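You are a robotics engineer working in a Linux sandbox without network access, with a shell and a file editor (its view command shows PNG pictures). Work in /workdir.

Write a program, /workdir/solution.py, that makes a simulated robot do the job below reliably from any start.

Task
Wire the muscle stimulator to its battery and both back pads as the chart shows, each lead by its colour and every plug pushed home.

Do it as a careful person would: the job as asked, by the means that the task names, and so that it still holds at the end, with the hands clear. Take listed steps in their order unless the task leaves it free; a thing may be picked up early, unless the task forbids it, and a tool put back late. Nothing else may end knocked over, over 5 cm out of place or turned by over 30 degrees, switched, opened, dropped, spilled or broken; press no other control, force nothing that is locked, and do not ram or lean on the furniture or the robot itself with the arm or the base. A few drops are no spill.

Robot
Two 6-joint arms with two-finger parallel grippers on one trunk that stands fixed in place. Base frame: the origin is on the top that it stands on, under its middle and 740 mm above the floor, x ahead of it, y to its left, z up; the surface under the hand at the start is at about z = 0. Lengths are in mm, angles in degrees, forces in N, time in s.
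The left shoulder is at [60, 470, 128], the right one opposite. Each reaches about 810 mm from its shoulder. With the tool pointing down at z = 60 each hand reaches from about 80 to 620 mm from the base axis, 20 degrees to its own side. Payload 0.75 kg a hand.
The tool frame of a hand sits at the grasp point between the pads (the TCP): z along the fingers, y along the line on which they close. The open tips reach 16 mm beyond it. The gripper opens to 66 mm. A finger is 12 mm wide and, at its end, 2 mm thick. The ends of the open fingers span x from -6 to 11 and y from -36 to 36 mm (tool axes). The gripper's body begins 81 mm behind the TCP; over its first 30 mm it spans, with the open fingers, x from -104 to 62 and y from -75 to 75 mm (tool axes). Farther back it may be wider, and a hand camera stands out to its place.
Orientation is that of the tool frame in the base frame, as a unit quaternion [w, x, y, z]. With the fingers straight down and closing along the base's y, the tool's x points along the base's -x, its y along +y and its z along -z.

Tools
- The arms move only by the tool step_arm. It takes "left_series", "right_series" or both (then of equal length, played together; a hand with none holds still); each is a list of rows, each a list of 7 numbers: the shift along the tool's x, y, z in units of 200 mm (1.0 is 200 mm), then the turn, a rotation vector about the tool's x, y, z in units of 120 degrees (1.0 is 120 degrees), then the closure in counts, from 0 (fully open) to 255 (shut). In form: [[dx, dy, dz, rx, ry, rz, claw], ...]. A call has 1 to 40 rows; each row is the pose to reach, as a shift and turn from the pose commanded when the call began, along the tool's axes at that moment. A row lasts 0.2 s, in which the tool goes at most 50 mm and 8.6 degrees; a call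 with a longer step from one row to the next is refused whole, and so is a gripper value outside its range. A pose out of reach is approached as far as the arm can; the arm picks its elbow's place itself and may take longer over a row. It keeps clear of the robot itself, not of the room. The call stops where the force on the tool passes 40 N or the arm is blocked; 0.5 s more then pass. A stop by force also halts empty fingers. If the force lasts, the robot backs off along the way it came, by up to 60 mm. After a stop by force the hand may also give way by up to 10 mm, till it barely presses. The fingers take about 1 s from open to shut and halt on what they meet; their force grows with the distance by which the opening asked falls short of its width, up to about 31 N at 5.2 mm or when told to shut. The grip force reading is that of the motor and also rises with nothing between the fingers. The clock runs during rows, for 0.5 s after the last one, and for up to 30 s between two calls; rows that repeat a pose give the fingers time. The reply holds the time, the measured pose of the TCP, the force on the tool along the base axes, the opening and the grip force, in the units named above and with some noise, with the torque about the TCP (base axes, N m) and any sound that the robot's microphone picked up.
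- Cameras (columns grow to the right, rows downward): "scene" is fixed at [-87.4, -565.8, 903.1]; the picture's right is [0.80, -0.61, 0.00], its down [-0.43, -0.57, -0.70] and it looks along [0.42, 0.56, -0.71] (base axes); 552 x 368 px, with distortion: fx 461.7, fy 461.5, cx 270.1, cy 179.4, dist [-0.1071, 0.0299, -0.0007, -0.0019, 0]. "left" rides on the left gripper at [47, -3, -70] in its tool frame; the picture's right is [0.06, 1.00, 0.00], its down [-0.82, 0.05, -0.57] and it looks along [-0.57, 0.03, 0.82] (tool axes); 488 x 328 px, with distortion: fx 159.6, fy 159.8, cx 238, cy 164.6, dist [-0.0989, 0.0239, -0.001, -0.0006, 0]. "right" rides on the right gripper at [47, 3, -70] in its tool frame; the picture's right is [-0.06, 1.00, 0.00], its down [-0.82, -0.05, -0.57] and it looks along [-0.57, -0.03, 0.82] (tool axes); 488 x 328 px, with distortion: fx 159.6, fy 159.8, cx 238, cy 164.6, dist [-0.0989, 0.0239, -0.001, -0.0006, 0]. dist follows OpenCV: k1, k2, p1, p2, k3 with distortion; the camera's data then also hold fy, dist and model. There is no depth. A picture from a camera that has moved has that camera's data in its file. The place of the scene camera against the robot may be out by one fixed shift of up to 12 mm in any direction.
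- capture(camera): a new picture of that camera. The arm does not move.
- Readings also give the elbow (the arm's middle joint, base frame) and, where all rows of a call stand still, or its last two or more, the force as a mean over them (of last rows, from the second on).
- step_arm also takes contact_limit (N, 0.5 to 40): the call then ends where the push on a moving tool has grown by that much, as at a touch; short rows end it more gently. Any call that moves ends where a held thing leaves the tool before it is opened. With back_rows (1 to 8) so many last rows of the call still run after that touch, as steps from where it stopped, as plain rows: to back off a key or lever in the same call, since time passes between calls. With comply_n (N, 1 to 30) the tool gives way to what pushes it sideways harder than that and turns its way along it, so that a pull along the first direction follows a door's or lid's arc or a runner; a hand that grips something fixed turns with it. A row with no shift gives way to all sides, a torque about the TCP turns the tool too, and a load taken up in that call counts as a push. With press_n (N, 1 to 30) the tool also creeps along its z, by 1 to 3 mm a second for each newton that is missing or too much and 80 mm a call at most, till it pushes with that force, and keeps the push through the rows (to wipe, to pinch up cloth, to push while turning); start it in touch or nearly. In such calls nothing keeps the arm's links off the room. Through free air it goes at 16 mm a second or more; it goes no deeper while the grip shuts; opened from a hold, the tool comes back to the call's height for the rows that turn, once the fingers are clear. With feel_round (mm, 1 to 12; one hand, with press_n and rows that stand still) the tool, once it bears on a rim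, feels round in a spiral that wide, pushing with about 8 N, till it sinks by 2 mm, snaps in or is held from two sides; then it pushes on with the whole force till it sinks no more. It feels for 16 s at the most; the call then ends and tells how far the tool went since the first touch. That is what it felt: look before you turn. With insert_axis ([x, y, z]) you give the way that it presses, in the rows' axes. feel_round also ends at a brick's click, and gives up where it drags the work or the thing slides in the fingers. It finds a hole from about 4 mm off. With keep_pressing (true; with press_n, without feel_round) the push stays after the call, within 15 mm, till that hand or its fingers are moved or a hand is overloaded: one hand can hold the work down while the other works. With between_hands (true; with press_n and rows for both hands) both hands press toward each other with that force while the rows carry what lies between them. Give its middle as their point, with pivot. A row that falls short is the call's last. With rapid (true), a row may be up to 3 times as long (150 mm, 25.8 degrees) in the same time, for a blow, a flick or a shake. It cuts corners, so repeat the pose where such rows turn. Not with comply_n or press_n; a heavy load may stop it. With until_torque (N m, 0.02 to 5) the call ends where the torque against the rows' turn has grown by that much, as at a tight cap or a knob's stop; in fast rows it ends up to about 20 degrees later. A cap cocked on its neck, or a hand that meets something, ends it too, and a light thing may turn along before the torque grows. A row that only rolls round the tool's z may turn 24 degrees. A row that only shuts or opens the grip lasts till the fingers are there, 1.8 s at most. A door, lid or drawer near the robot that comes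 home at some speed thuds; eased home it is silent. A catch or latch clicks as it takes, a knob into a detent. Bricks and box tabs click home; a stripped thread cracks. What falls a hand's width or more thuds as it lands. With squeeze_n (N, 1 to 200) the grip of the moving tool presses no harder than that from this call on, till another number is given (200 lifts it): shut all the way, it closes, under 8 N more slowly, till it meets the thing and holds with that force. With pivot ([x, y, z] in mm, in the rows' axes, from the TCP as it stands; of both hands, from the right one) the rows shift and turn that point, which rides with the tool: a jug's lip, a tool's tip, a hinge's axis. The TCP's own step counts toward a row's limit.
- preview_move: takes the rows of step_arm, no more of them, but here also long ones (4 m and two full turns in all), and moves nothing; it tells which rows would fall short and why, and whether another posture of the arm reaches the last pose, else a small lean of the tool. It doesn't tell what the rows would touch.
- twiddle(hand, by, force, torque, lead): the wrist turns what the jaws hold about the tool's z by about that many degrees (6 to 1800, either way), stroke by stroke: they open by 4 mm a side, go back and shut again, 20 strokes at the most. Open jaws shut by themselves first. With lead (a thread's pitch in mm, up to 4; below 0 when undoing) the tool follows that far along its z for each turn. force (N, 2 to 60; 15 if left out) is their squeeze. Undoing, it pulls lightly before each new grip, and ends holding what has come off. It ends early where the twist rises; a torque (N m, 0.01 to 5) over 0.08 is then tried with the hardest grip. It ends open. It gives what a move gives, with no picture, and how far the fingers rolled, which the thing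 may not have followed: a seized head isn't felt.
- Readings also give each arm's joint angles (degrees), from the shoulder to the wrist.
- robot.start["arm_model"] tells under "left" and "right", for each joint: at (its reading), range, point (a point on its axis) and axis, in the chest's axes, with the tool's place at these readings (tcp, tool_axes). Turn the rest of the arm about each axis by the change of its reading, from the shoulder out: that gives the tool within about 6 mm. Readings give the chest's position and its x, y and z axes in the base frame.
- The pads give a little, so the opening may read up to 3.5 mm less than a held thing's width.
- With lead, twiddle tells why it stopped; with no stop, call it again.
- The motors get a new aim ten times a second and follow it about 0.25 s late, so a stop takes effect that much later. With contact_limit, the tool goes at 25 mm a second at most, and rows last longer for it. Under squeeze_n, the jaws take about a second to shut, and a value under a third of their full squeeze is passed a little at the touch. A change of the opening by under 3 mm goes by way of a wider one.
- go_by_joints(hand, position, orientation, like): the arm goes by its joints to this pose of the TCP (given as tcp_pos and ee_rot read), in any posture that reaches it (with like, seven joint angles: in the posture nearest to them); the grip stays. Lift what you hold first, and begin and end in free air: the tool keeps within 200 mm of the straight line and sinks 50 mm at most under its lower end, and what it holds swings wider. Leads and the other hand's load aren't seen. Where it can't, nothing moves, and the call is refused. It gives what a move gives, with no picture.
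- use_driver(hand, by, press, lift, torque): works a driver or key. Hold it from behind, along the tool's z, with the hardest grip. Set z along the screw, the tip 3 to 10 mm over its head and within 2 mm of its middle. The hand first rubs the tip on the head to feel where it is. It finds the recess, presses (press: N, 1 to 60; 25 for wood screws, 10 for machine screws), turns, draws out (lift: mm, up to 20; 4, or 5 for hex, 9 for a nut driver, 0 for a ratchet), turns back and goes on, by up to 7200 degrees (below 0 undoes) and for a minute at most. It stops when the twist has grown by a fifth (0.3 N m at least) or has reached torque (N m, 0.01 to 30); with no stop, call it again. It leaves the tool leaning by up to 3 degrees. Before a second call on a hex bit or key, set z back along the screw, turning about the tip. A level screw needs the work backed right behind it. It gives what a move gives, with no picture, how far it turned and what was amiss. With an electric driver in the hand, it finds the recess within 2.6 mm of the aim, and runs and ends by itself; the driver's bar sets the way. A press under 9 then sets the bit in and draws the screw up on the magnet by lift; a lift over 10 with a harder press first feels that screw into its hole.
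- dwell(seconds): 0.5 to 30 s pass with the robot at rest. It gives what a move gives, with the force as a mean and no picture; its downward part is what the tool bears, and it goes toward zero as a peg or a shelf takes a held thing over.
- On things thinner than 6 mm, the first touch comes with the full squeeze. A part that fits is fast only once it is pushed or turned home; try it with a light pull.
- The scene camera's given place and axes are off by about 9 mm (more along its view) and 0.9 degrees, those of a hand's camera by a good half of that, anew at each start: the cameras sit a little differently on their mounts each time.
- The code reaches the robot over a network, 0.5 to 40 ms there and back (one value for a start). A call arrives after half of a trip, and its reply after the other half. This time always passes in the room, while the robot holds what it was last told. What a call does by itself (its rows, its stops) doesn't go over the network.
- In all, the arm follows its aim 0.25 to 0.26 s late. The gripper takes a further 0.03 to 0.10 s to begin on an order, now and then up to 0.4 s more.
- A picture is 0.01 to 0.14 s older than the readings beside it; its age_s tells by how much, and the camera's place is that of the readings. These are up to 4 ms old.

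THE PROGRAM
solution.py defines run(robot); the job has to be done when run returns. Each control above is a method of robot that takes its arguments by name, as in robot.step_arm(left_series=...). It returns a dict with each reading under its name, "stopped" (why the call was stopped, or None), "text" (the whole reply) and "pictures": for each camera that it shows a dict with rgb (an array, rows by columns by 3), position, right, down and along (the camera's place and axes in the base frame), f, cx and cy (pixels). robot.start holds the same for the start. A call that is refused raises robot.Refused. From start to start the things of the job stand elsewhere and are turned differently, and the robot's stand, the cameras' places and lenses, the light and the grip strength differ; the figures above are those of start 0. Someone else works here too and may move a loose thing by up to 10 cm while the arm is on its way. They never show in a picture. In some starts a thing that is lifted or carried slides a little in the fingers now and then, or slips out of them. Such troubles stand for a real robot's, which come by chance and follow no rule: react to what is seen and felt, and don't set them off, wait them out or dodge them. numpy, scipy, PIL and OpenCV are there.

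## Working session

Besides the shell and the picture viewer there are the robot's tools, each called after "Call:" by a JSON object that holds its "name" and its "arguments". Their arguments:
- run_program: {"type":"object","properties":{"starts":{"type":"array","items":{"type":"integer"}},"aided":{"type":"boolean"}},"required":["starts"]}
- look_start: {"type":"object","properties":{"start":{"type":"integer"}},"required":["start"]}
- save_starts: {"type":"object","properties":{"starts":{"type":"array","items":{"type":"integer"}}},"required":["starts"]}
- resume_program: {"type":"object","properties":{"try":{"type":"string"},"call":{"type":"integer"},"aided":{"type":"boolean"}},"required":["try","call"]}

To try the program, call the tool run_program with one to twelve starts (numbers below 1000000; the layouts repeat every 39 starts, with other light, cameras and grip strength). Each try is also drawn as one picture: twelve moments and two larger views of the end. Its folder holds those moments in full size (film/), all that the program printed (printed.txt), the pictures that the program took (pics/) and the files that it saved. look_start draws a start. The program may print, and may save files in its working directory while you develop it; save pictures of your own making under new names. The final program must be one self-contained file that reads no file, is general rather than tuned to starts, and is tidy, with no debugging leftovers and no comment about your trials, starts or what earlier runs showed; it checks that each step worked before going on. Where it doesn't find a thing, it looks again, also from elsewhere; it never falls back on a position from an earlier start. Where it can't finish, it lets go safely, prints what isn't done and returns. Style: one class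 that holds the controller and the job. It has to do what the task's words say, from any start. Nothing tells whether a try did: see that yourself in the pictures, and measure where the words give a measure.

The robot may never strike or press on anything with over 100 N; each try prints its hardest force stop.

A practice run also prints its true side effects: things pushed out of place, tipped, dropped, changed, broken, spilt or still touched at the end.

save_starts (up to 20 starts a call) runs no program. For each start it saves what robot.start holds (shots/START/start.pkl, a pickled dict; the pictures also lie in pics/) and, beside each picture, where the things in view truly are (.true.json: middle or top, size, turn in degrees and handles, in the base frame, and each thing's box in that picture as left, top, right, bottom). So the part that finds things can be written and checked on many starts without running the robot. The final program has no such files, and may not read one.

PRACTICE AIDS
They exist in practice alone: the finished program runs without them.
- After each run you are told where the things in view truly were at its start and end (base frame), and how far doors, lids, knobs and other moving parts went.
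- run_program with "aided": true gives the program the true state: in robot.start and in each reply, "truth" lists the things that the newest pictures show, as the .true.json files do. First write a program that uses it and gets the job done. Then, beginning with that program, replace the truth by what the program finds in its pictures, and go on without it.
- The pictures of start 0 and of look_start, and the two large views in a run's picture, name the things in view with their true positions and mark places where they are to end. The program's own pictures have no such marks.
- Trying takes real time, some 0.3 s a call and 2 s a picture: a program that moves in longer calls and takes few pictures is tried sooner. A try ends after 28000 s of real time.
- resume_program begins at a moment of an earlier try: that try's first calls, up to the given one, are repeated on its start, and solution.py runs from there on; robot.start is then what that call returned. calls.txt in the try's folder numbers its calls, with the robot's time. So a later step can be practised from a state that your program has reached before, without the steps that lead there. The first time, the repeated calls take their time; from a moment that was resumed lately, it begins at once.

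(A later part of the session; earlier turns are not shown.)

View /workdir/v/a.png

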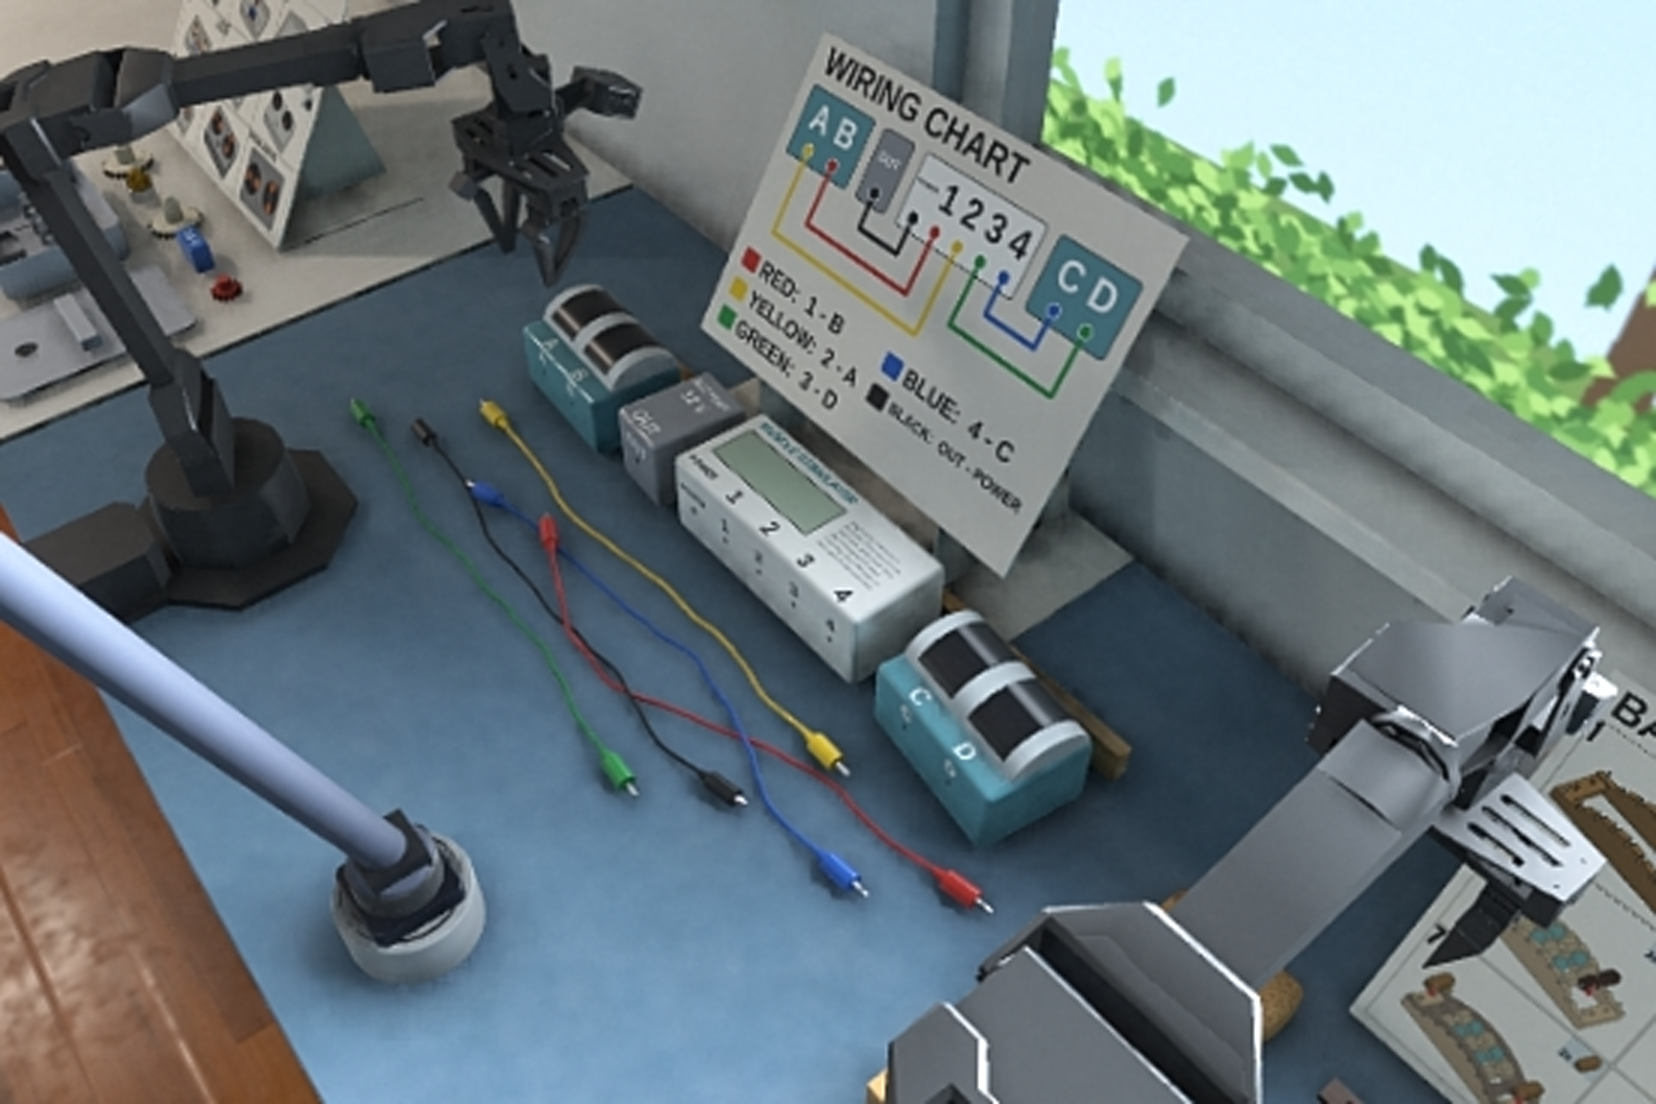

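View /workdir/v/m0.png

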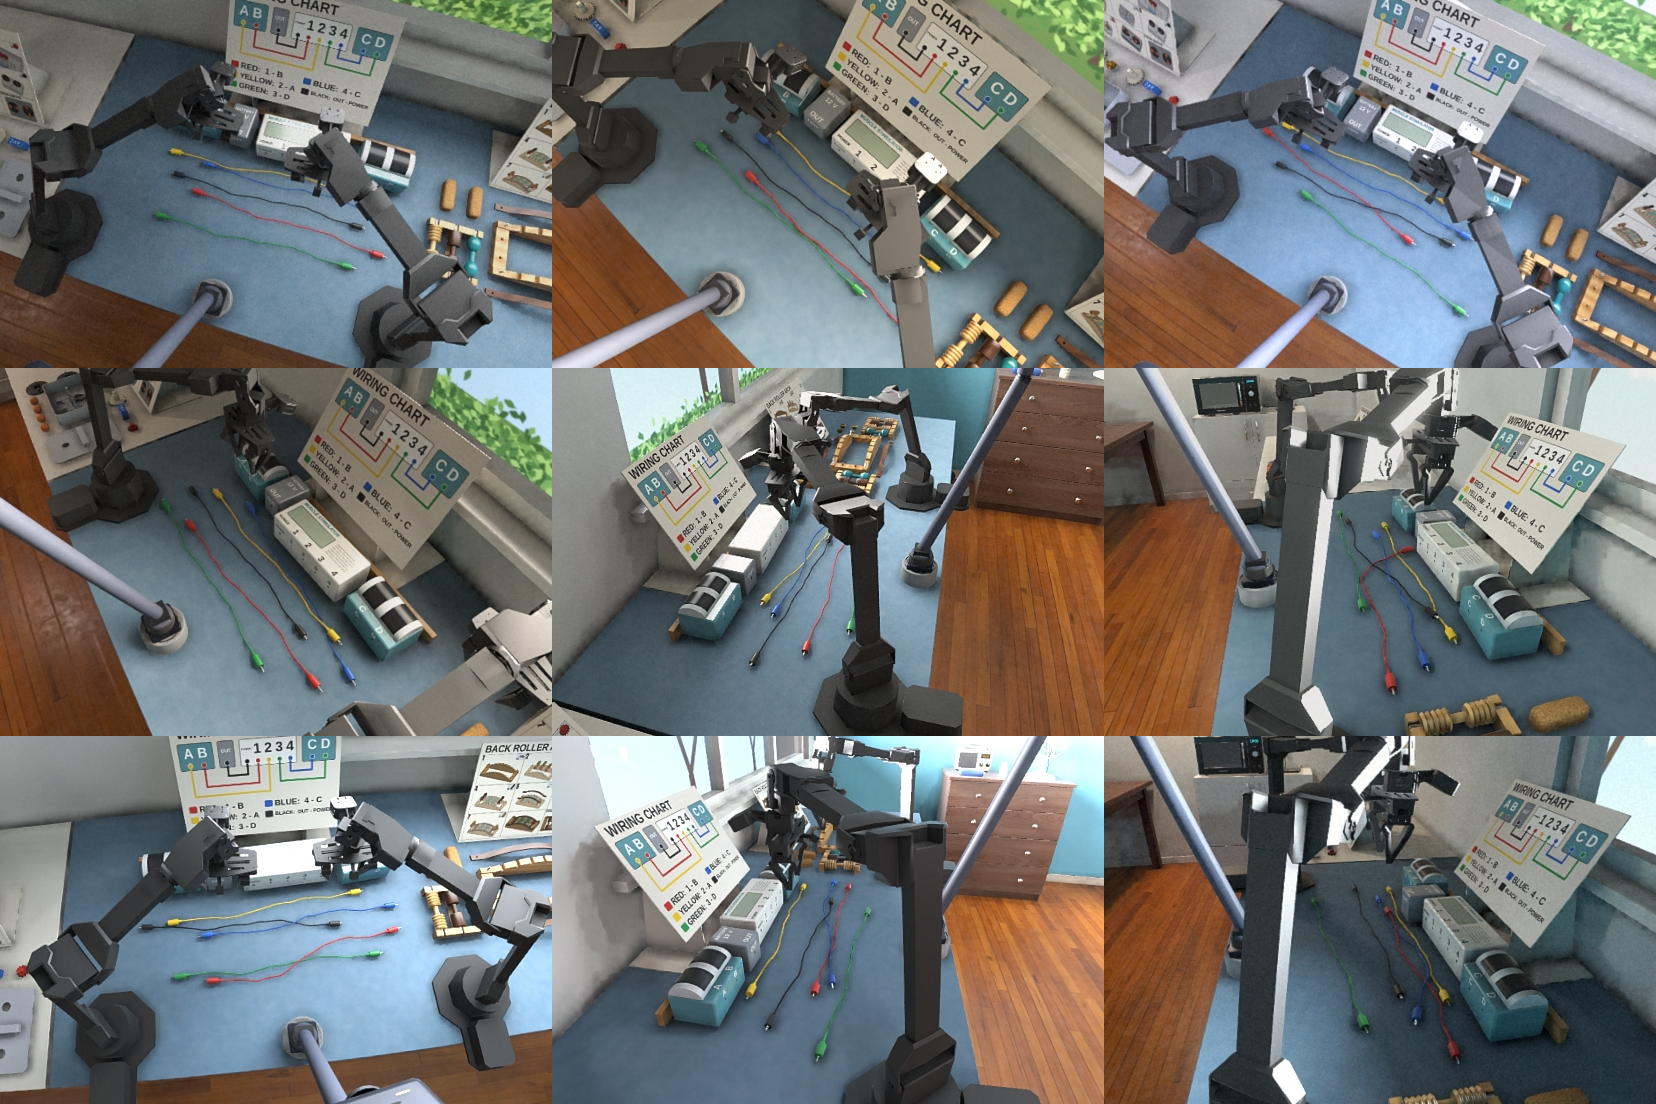

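View /workdir/v/m1.png

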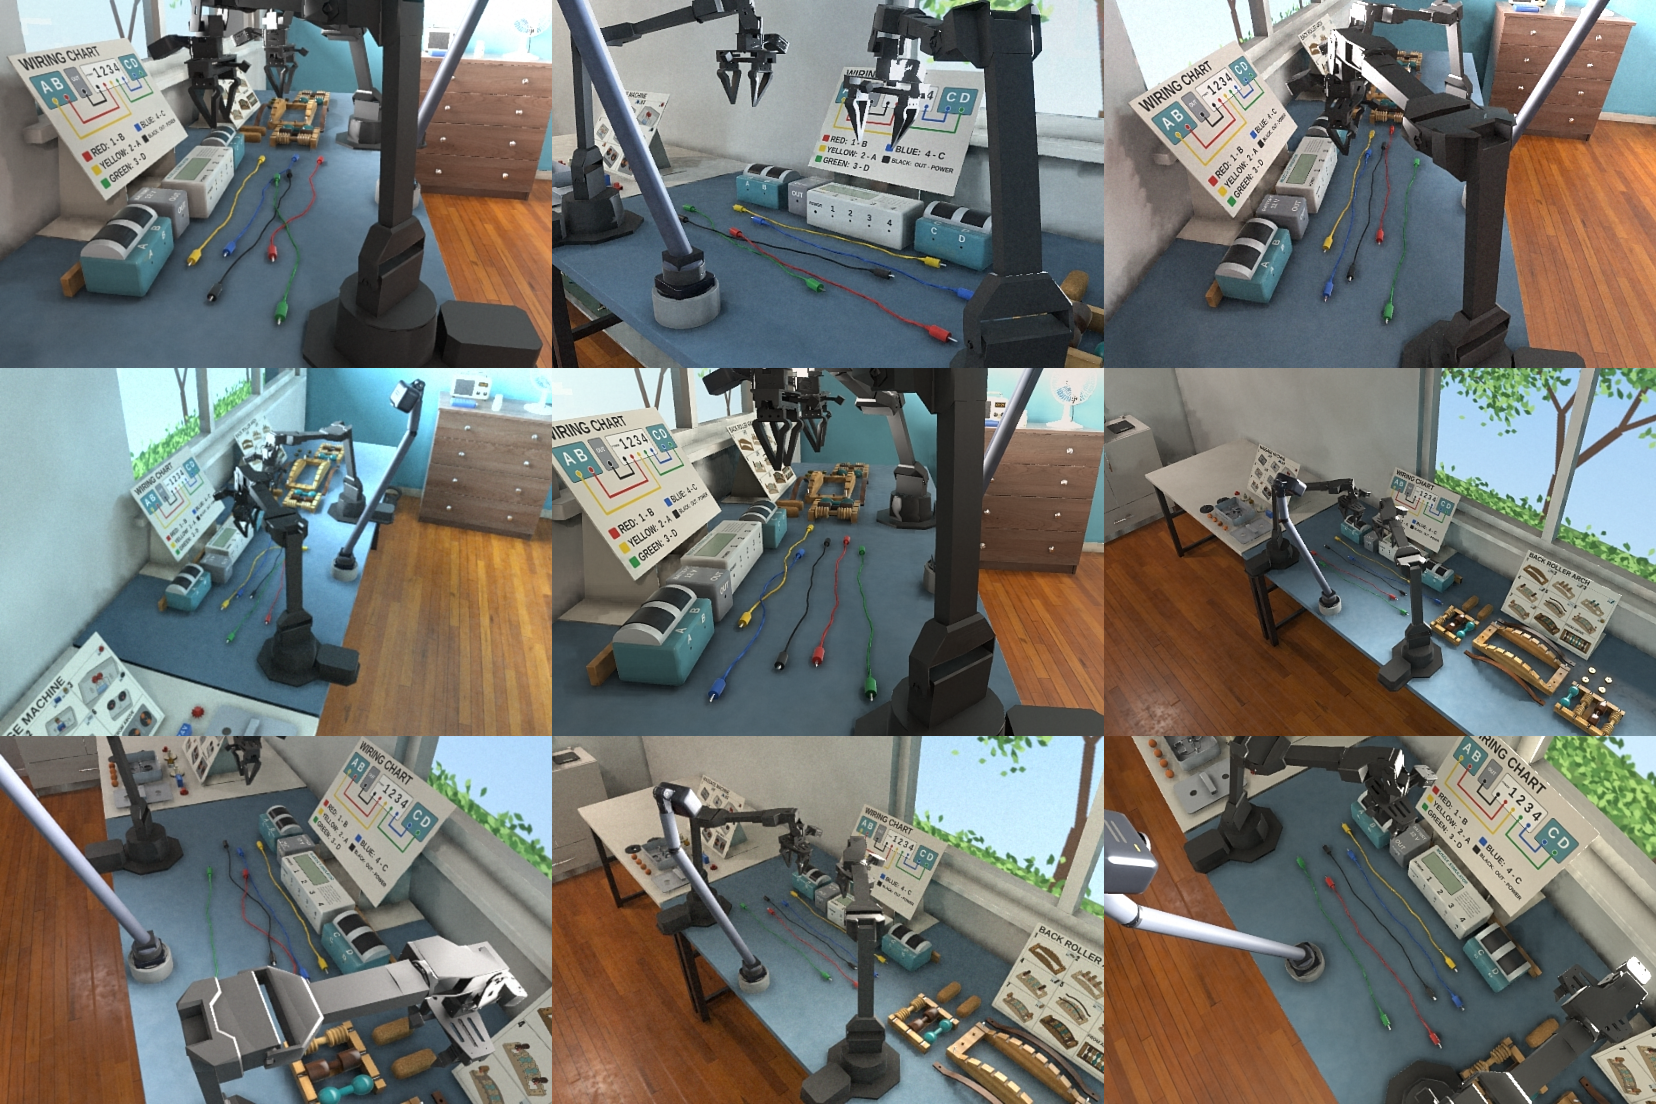

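View /workdir/v/m2.png

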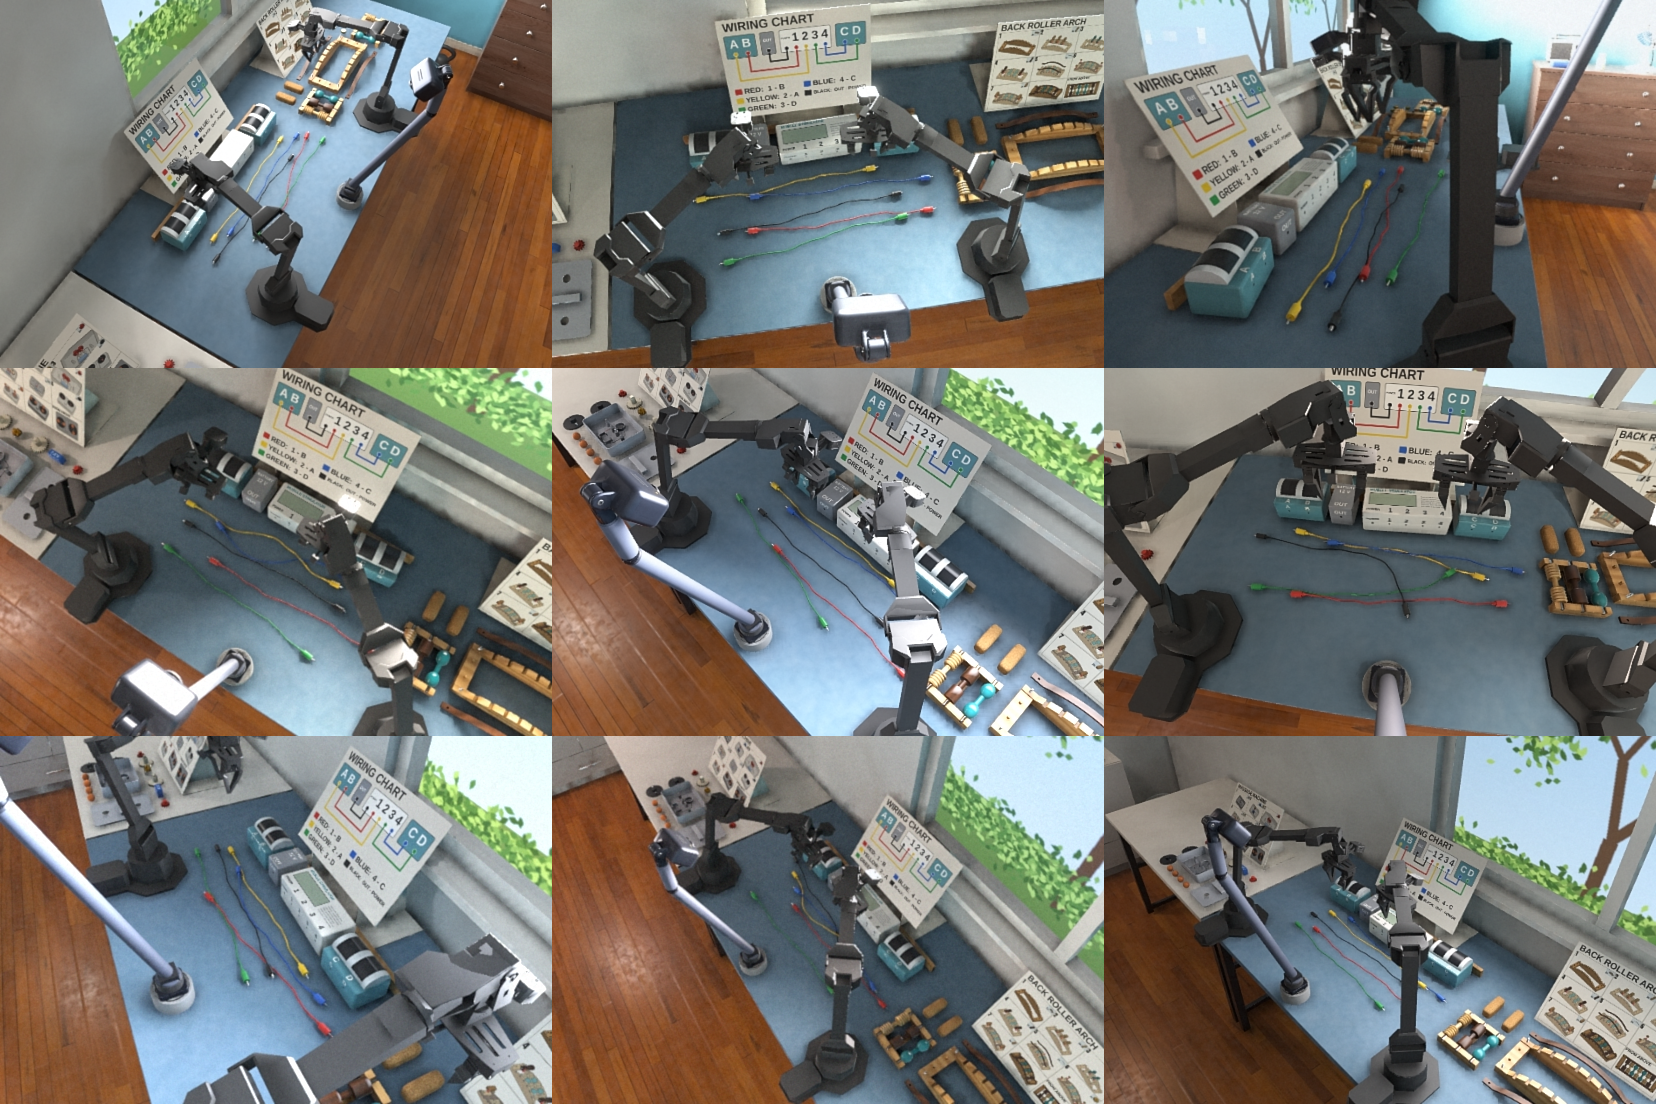

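View /workdir/v/m3.png

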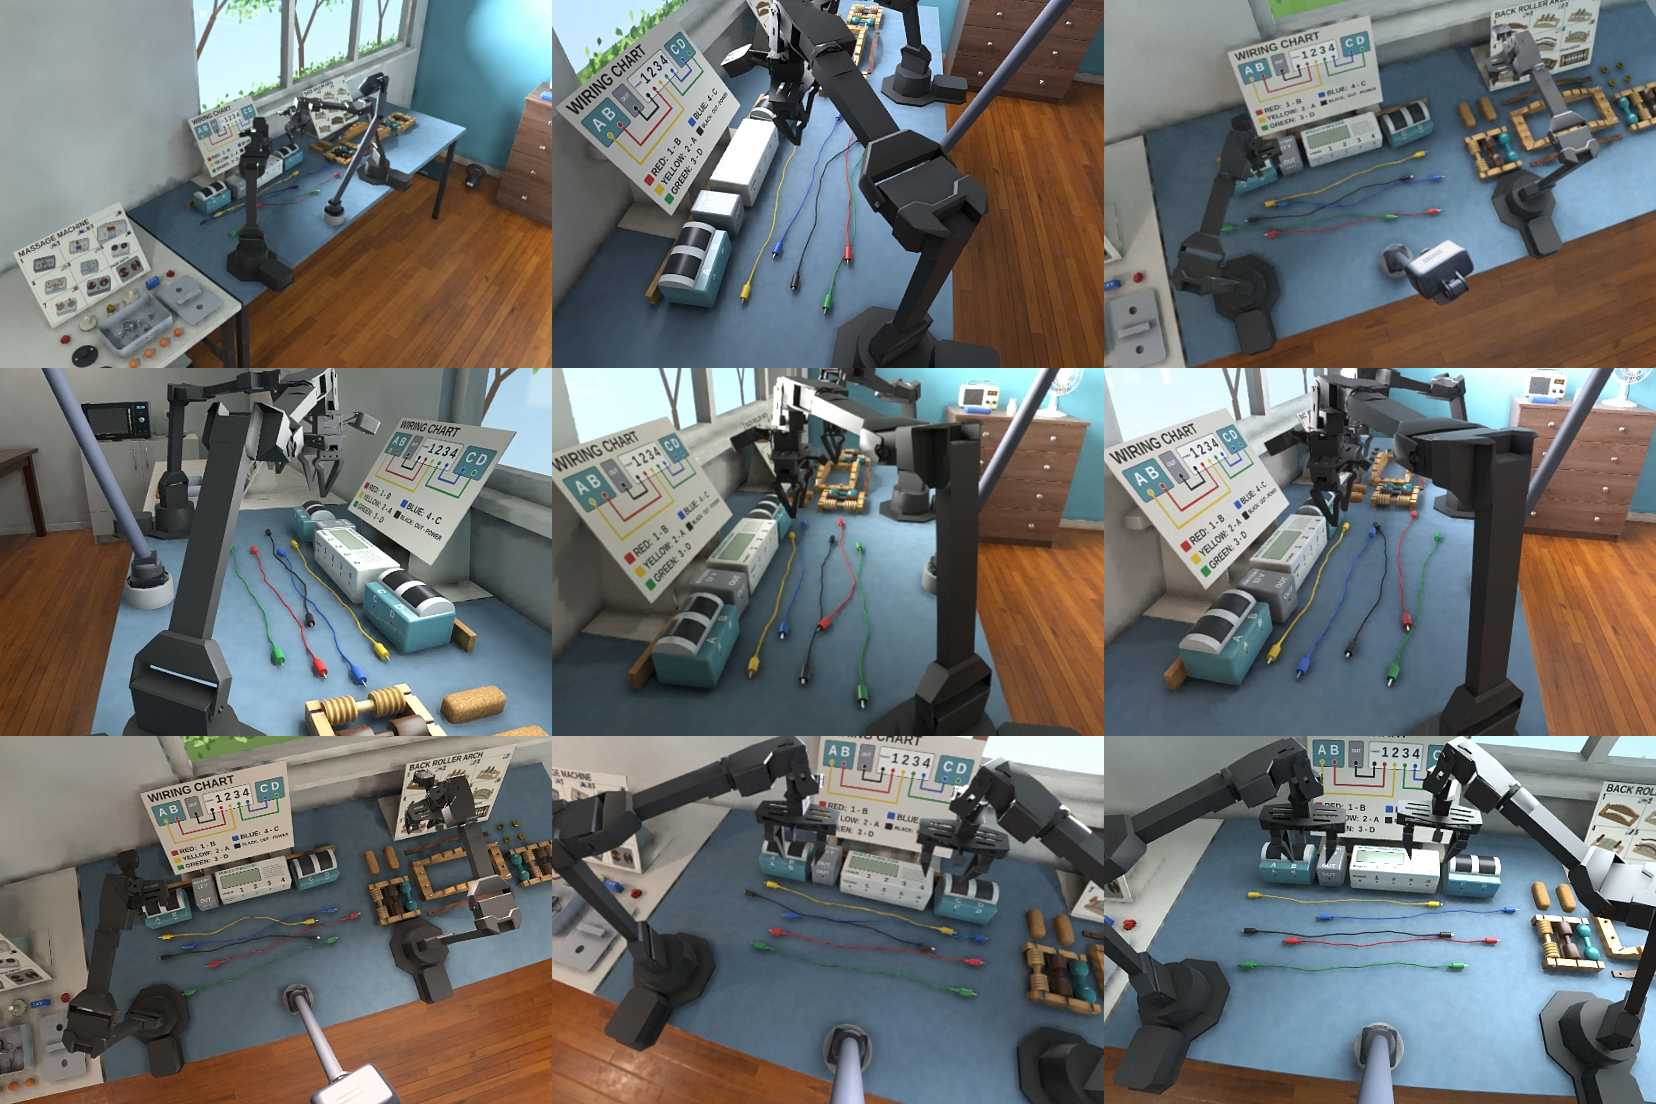

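```bash
cd /workdir && python3 -c "
import json,pickle,numpy as np
names=set()
for i in range(40):
    T={}
    for c in ['scene','left','right']:
        for t in json.load(open(f'shots/{i}/pics/000_{c}.true.json'))['things']:
            T[(t['name'],tuple(t['centre']))]=t
            names.add(t['name'])
    s=pickle.load(open(f'shots/{i}/start.pkl','rb'))
    am=s['arm_model']
    print(i,'sh',am['left']['point'][1],'ch',s['chest position'],'f',s['pictures']['left']['f'],s['pictures']['right']['f'],[ (k[0],[int(x) for x in k[1]],t.get('yaw')) for k,t in T.items() if 'plug' not in k[0] and 'lead' not in k[0]])
print(names)
"
```

```text
0 sh [60.0, 470.0, 0.0] ch [-0.1, -0.2, 127.9] f 159.6 159.6 [('left back pad', [430, 412, 48], -94.0)]
1 sh [60.0, 470.0, 0.0] ch [-0.1, 0.0, 127.9] f 159.6 159.6 [('battery box', [480, 75, 40], -91.0)]
2 sh [60.0, 470.0, 0.0] ch [0.1, 0.1, 127.9] f 159.6 159.6 [('battery box', [485, 128, 40], -90.0)]
3 sh [60.0, 470.0, 0.0] ch [0.1, 0.2, 128.2] f 159.6 159.6 [('battery box', [470, 172, 40], -91.0)]
4 sh [60.0, 470.0, 0.0] ch [0.1, -0.0, 128.0] f 159.6 159.6 [('cork pad', [405, -450, 14], -90.0)]
5 sh [60.0, 470.0, 0.0] ch [-0.1, -0.3, 127.8] f 159.6 159.6 [('muscle stimulator', [481, -13, 43], -89.0), ('battery box', [483, 173, 40], -92.0)]
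6 sh [60.0, 470.0, 0.0] ch [0.0, 0.2, 127.9] f 159.6 159.6 [('battery box', [485, 178, 40], -90.0)]
7 sh [60.0, 470.0, 0.0] ch [-0.1, -0.1, 127.9] f 159.6 159.6 [('right back pad', [469, -236, 48], -85.0)]
8 sh [60.0, 470.0, 0.0] ch [0.2, -0.1, 128.0] f 159.6 159.6 [('battery box', [469, 131, 40], -94.0)]
9 sh [60.0, 470.0, 0.0] ch [-0.1, -0.0, 128.1] f 159.6 159.6 [('battery box', [439, 172, 40], -87.0)]
10 sh [60.0, 470.0, 0.0] ch [0.1, -0.0, 128.0] f 159.6 159.6 [('battery box', [485, 228, 40], -90.0)]
11 sh [60.0, 470.0, 0.0] ch [-0.2, 0.1, 128.1] f 159.6 159.6 [('muscle stimulator', [459, -2, 43], -87.0)]
12 sh [60.0, 470.0, 0.0] ch [-0.0, 0.2, 128.0] f 159.6 159.6 [('battery box', [476, 173, 40], -89.0)]
13 sh [60.0, 470.0, 0.0] ch [-0.0, -0.0, 128.1] f 159.6 159.6 [('battery box', [443, 173, 40], -90.0)]
14 sh [60.0, 470.0, 0.0] ch [-0.2, 0.0, 128.0] f 159.6 159.6 [('battery box', [471, 177, 40], -93.0)]
15 sh [60.0, 470.0, 0.0] ch [-0.1, -0.1, 128.1] f 159.6 159.6 [('battery box', [466, 176, 40], -88.0)]
16 sh [60.0, 470.0, 0.0] ch [-0.1, 0.1, 127.9] f 159.6 159.6 [('cork pad', [455, -430, 14], -90.0), ('ball roller', [295, -437, 24], -90.0)]
17 sh [60.0, 470.0, 0.0] ch [0.0, 0.2, 128.0] f 159.6 159.6 [('muscle stimulator', [465, -7, 43], -86.0)]
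18 sh [60.0, 470.0, 0.0] ch [-0.1, -0.1, 127.9] f 159.6 159.6 [('cork pad', [405, -500, 14], -90.0)]
19 sh [60.0, 470.0, 0.0] ch [-0.1, 0.2, 128.2] f 159.6 159.6 [('cork pad', [455, -430, 14], -90.0), ('ball roller', [295, -437, 24], -90.0)]
20 sh [60.0, 470.0, 0.0] ch [0.1, 0.1, 127.9] f 159.6 159.6 [('right back pad', [459, -245, 48], -91.0)]
21 sh [60.0, 470.0, 0.0] ch [0.1, -0.1, 128.1] f 159.6 159.6 [('muscle stimulator', [485, -6, 43], -90.0)]
22 sh [60.0, 470.0, 0.0] ch [-0.0, 0.1, 128.0] f 159.6 159.6 [('muscle stimulator', [485, 44, 43], -90.0)]
23 sh [60.0, 470.0, 0.0] ch [0.3, -0.0, 127.9] f 159.6 159.6 [('battery box', [468, 172, 40], -86.0)]
24 sh [60.0, 470.0, 0.0] ch [-0.0, -0.0, 128.0] f 159.6 159.6 [('battery box', [481, 179, 40], -91.0)]
25 sh [60.0, 470.0, 0.0] ch [0.0, -0.0, 127.9] f 159.6 159.6 [('ball roller', [245, -437, 24], -90.0)]
26 sh [60.0, 470.0, 0.0] ch [-0.2, 0.0, 127.9] f 159.6 159.6 [('battery box', [478, 128, 40], -86.0)]
27 sh [60.0, 470.0, 0.0] ch [0.1, -0.0, 128.0] f 159.6 159.6 [('muscle stimulator', [454, -51, 43], -90.0)]
28 sh [60.0, 470.0, 0.0] ch [-0.1, -0.0, 127.8] f 159.6 159.6 [('battery box', [470, 170, 40], -90.0), ('right back pad', [483, -227, 48], -89.0)]
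29 sh [60.0, 470.0, 0.0] ch [0.1, 0.1, 128.0] f 159.6 159.6 [('right back pad', [468, -177, 48], -97.0)]
30 sh [60.0, 470.0, 0.0] ch [-0.0, -0.1, 128.0] f 159.6 159.6 [('cork pad', [405, -480, 14], -90.0)]
31 sh [60.0, 470.0, 0.0] ch [-0.1, 0.1, 128.2] f 159.6 159.6 [('muscle stimulator', [461, -3, 43], -89.0)]
32 sh [60.0, 470.0, 0.0] ch [-0.1, 0.0, 128.1] f 159.6 159.6 [('battery box', [483, 173, 40], -94.0)]
33 sh [60.0, 470.0, 0.0] ch [-0.1, 0.2, 128.1] f 159.6 159.6 [('battery box', [468, 175, 40], -95.0)]
34 sh [60.0, 470.0, 0.0] ch [-0.0, -0.1, 128.1] f 159.6 159.6 [('left back pad', [412, 365, 48], -89.0)]
35 sh [60.0, 470.0, 0.0] ch [0.0, -0.1, 127.9] f 159.6 159.6 [('muscle stimulator', [467, -4, 43], -91.0)]
36 sh [60.0, 470.0, 0.0] ch [0.0, 0.2, 127.9] f 159.6 159.6 [('muscle stimulator', [485, -6, 43], -90.0)]
37 sh [60.0, 470.0, 0.0] ch [0.1, 0.0, 128.1] f 159.6 159.6 [('muscle stimulator', [483, -6, 43], -90.0)]
38 sh [60.0, 470.0, 0.0] ch [-0.0, 0.0, 127.9] f 159.6 159.6 [('right back pad', [464, -231, 48], -97.0)]
39 sh [60.0, 470.0, 0.0] ch [-0.2, -0.1, 128.0] f 159.6 159.6 [('ball roller', [245, -437, 24], -90.0)]
{'red plug', 'muscle stimulator', 'yellow plug', 'black lead', 'yellow lead', 'blue plug', 'cork pad', 'right back pad', 'ball roller', 'red lead', 'green plug', 'blue lead', 'black plug', 'left back pad', 'green lead', 'battery box'}
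```

```bash
cd /workdir && cat > stats.py <<'E'
import json,pickle,numpy as np
sizes={}
for i in range(39):
    T={}
    for c in ['scene','left','right']:
        for t in json.load(open(f'shots/{i}/pics/000_{c}.true.json'))['things']:
            T[(t['name'],tuple(t['centre']))]=t
            sizes[t['name']]=t.get('size')
    s=pickle.load(open(f'shots/{i}/start.pkl','rb'))
    o=''
    for col in ['yellow','blue','black','red','green']:
        P=sorted([t for k,t in T.items() if k[0]==col+' plug'],key=lambda t:-t['centre'][1])
        o+=' '+col[:3]+':'+' '.join('%d,%d,%d/%d'%(*t['centre'],(t['yaw']+90)%180-90) for t in P)
    print(i,o.replace(',8/','/'))
print(sizes)
for i in range(0,39,4):
    s=pickle.load(open(f'shots/{i}/start.pkl','rb'))
    p=s['pictures']['left']
    print(i,s['left_tcp_pos'],s['right_tcp_pos'],s['left_ee_rot'],p['cx'],p['cy'],p['dist'],p['rgb'].shape)
E
python3 stats.py
```

```text
0  yel:325,456/-1 326,-72/1 blu:262,358/14 266,-163/6 bla:257,474/0 242,-47/11 red:281,274,11/-18 326,-229/11 gre:221,541/-3 187,14/-5
1  yel:361,245/3 392,-282/4 blu:351,139/-1 350,-389/1 bla:296,209/1 295,-315/-1 red:264,139/-54 235,-388/-20 gre:169,214/2 181,-313/0
2  yel:371,211/1 388,-316/3 blu:333,210/-1 333,-318/1 bla:275,279/2 289,-245/1 red:243,158/0 232,-370/-2 gre:211,307/2 225,-221/1
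3  yel:354,371/2 381,-157/4 blu:321,284/0 325,-244/1 bla:239,313/5 282,-207/3 red:307,410/-7 235,-112/-8 gre:202,202/-6 140,-322/-8
4  yel:296,324/2 318,-204/6 blu:350,230/-7 292,-294/-5 bla:242,369/3 260,-154/1 red:182,258/-46 221,-268/-12 gre:154,360/0 143,-167/-2
5  yel:381,213/-10 261,-302/-13 blu:339,250/-3 323,-276/-1 bla:329,413/-2 291,-110/0 red:226,348/-49 242,-179/-15 gre:142,254/5
6  yel:363,294/-1 366,-234/1 blu:322,237/6 292,-288/-3 bla:257,352/7 352,-156/17 red:386,125/-70 221,-323/-5 gre:240,428/-2 215,-100/-4
7  yel:345,317/3 385,-210/5 blu:298,224/2 333,-300/3 bla:338,389/-4 294,-131/-3 red:170,215/-3 259,-293/10 gre:190,300/3 197,-227/0
8  yel:398,233/-1 397,-295/1 blu:228,168/13 300,-351/-1 bla:329,312/-3 287,-209/6 red:260,204/0 245,-324/-1 gre:219,366/-5 168,-160/-6
9  yel:387,348/-1 382,-180/0 blu:342,287/-3 313,-221/-23 bla:283,378/3 298,-145/1 red:352,206/4 350,-318/-5 gre:154,300/7 215,-224/6
10  yel:380,321/-2 367,-207/0 blu:326,282/-6 271,-241/-5 bla:313,408/-2 271,-112/10 red:245,280/7 197,-233/-7 gre:203,437/0 298,-76/10
11  yel:364,316/3 401,-211/5 blu:339,214/-2 324,-314/-1 bla:224,357/2 298,-161/7 red:252,193/-8 193,-332/-5 gre:280,414/2 186,-101/-10
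12  yel:361,211/-3 346,-316/-1 blu:327,335/0 337,-193/2 bla:289,281/1 294,-242/0 red:246,169/-60 283,-358/-11 gre:200,367/-1 182,-161/-3
13  yel:349,316/-5 183,-104/-87 blu:323,244/-2 318,-282/-8 bla:277,231/-1 256,-292/-3 red:186,339/-5 249,-185/-12 gre:270,456/-3 234,-71/-6
14  yel:379,204/-1 348,-317/-3 blu:360,394/0 340,-124/-7 bla:285,313/1 284,-211/-1 red:231,294/-50 235,-234/-16 gre:146,361/6 191,-165/4
15  yel:368,366/0 380,-162/2 blu:307,190/6 366,-335/7 bla:281,347/3 298,-176/1 red:199,363/-45 245,-163/-12 gre:174,262/5 209,-265/3
16  yel:408,396/-3 391,-132/-1 blu:337,382/-1 336,-146/2 bla:304,436/-9 283,-72/55 red:320,267/-15 294,-233/-9 gre:220,311/-12
17  yel:402,329/-1 402,-199/1 blu:335,299/-1 332,-229/1 bla:295,372/2 300,-152/0 red:260,289/-51 254,-239/-17 gre:194,393/2 201,-135/0
18  yel:323,308/-1 323,-220/1 blu:285,217/-2 275,-311/0 bla:233,273/1 230,-250/-1 red:182,175/-52 170,-353/-18 gre:146,281/-5 92,-244/-7
19  yel:360,398/0 366,-130/2 blu:321,347/-1 316,-181/0 bla:309,459/-2 284,-64/-4 red:279,-203/11 gre:230,314/-1 210,-213/-4
20  yel:341,368/3 373,-159/4 blu:329,207/-2 318,-321/0 bla:228,301/6 278,-220/5 red:223,221/-2 216,-307/0 gre:139,297/8 207,-227/6
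21  yel:337,360/2 361,-168/4 blu:310,262/3 343,-265/4 bla:264,357/2 262,-165/-1 red:253,227/4 292,-297/3 gre:202,225/-3 166,-302/-5
22  yel:344,399/3 360,-118/6 blu:332,279/-22 385,-217/0 bla:285,361/3 301,-162/1 red:227,228/-49 242,-299/-15 gre:187,370/-5 137,-155/-6
23  yel:381,372/0 394,-156/0 blu:352,255/2 380,-272/4 bla:280,311/1 279,-213/-1 red:224,171/-32 213,-357/-19 gre:262,412/-10 161,-106/-12
24  yel:386,298/-10 301,-222/-13 blu:359,196/3 333,-332/-6 bla:354,410/-4 184,-29/-70 red:188,253/3 229,-273/6 gre:193,364/8 304,-142/40
25  yel:321,467/-1 316,-61/0 blu:308,366/-18 313,-153/17 bla:284,496/-4 240,-25/-6 red:185,291/11 285,-228/13 gre:218,505/-4 176,-21/-5
26  yel:340,284/-4 323,-223/-11 blu:308,204/12 319,-317/-8 bla:387,351/-8 307,-162/-4 red:258,136/-46 309,-390/-10 gre:144,278/5 185,-248/3
27  yel:363,258/-2 351,-270/0 blu:396,174/-5 356,-352/-3 bla:301,297/2 309,-226/0 red:252,219/-51 251,-309/-17 gre:215,290/-3 177,-236/-5
28  yel:400,352/-4 373,-175/-2 blu:343,172/-9 305,-354/-2 bla:405,438/-10 291,-68/-31 red:321,171/-37 206,-313/-3 gre:250,404/-5
29  yel:363,395/1 383,-132/3 blu:329,278/-6 280,-249/-6 bla:269,347/1 194,-154/-40 red:170,259,9/-2 238,-264/14 gre:193,381/0 172,-139/-11
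30  yel:305,332/1 319,-196/3 blu:292,294/-11 222,-220/-6 bla:268,397/-10 253,-122/-3 red:204,351/-9 117,-170/-10 gre:265,482/-12 142,-29/-19
31  yel:387,230/-1 390,-298/1 blu:334,178/9 326,-346/1 bla:338,348/-2 303,-170/-10 red:268,214/-51 274,-313/-15 gre:207,260/2 217,-268/0
32  yel:363,332/6 411,-193/18 blu:334,226/5 398,-297/8 bla:271,334/3 292,-189/1 red:260,196/-22 282,-318/10 gre:170,365/6 213,-160/10
33  yel:406,299/-1 409,-229/1 blu:342,320/-3 324,-208/-1 bla:271,258/-3 320,-254/30 red:179,164/14 220,-359/-6 gre:186,304/-4 137,-222/-6
34  yel:322,394/-8 249,-117/-5 blu:268,324/-1 271,-200/-6 bla:251,409/-3 190,-109/-14 red:185,252/6 230,-274/5 gre:112,353/7 166,-172/5
35  yel:389,329/-4 364,-198/-2 blu:297,235/11 365,-287/8 bla:340,379/-4 299,-142/-4 red:236,253/-46 288,-273/-10 gre:185,279/3 200,-249/1
36  yel:381,401/1 395,-126/2 blu:323,177/7 396,-346/9 bla:260,369/5 296,-153/3 red:241,249/-66 290,-276/-12 gre:162,344/6 210,-181/4
37  yel:347,362/4 394,-163/6 blu:318,291/2 343,-237/4 bla:298,356/-5 290,-161/-2 red:311,211/-7 233,-310/-4 gre:185,213/1 186,-315/-1
38  yel:363,286/-8 304,-238/-3 blu:306,171/1 323,-356/1 bla:265,388/3 283,-135/1 red:237,193/-50 239,-335/-16 gre:215,408/-4 171,-118/-6
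{'green lead': None, 'green plug': [16.0, 16.0, 52.0], 'red lead': None, 'red plug': [16.0, 16.0, 52.0], 'black lead': None, 'black plug': [16.0, 16.0, 48.0], 'blue lead': None, 'blue plug': [16.0, 16.0, 52.0], 'yellow lead': None, 'yellow plug': [16.0, 16.0, 52.0], 'left back pad': [150.0, 100.0, 96.0], 'battery box': [70.0, 100.0, 80.0], 'cork pad': [34.0, 92.0, 28.0], 'muscle stimulator': [250.0, 100.0, 85.0], 'right back pad': [150.0, 100.0, 96.0], 'ball roller': [35.0, 148.0, 35.0]}
0 [343.5, 350.7, 247.5] [395.2, -468.7, 240.5] [-0.009, 0.001, 1.0, 0.004] 238.0 164.6 [-0.0989  0.0239 -0.001  -0.0006  0.    ] (328, 488, 3)
4 [315.2, 160.4, 246.2] [394.9, -471.4, 239.0] [-0.006, 0.001, 1.0, 0.008] 238.0 164.6 [-0.0989  0.0239 -0.001  -0.0006  0.    ] (328, 488, 3)
8 [323.7, 142.6, 246.0] [303.7, -180.8, 276.4] [-0.006, 0.002, 1.0, 0.009] 238.0 164.6 [-0.0989  0.0239 -0.001  -0.0006  0.    ] (328, 488, 3)
12 [321.2, 147.2, 246.3] [330.0, -121.2, 245.5] [-0.006, 0.003, 1.0, 0.008] 238.0 164.6 [-0.0989  0.0239 -0.001  -0.0006  0.    ] (328, 488, 3)
16 [359.7, 370.2, 272.2] [394.6, -470.0, 202.3] [-0.01, 0.001, 1.0, 0.002] 238.0 164.6 [-0.0989  0.0239 -0.001  -0.0006  0.    ] (328, 488, 3)
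20 [299.2, 189.4, 247.0] [330.3, -121.0, 245.5] [-0.006, 0.003, 1.0, 0.006] 238.0 164.6 [-0.0989  0.0239 -0.001  -0.0006  0.    ] (328, 488, 3)
24 [322.9, 142.7, 246.0] [329.7, -122.3, 246.0] [-0.007, 0.003, 1.0, 0.008] 238.0 164.6 [-0.0989  0.0239 -0.001  -0.0006  0.    ] (328, 488, 3)
28 [311.1, 167.7, 246.0] [329.5, -123.4, 244.9] [-0.007, 0.002, 1.0, 0.009] 238.0 164.6 [-0.0989  0.0239 -0.001  -0.0006  0.    ] (328, 488, 3)
32 [319.4, 151.3, 246.4] [273.0, -92.4, 279.1] [-0.006, 0.002, 1.0, 0.008] 238.0 164.6 [-0.0989  0.0239 -0.001  -0.0006  0.    ] (328, 488, 3)
36 [313.2, 164.8, 246.5] [344.6, -73.4, 244.5] [-0.006, 0.002, 1.0, 0.008] 238.0 164.6 [-0.0989  0.0239 -0.001  -0.0006  0.    ] (328, 488, 3)
```

```bash
cd /workdir && python3 -c "
import cv2,numpy as np
ims=[cv2.imread(f'shots/{i}/pics/000_{c}.png')[::-1,::-1] for i in (1,5,13,17,22,30) for c in ('left','right')]
cv2.imwrite('v/a.png',np.vstack([np.hstack(ims[j*4:j*4+4]) for j in range(3)]))
"
```

```text
(no output)
```

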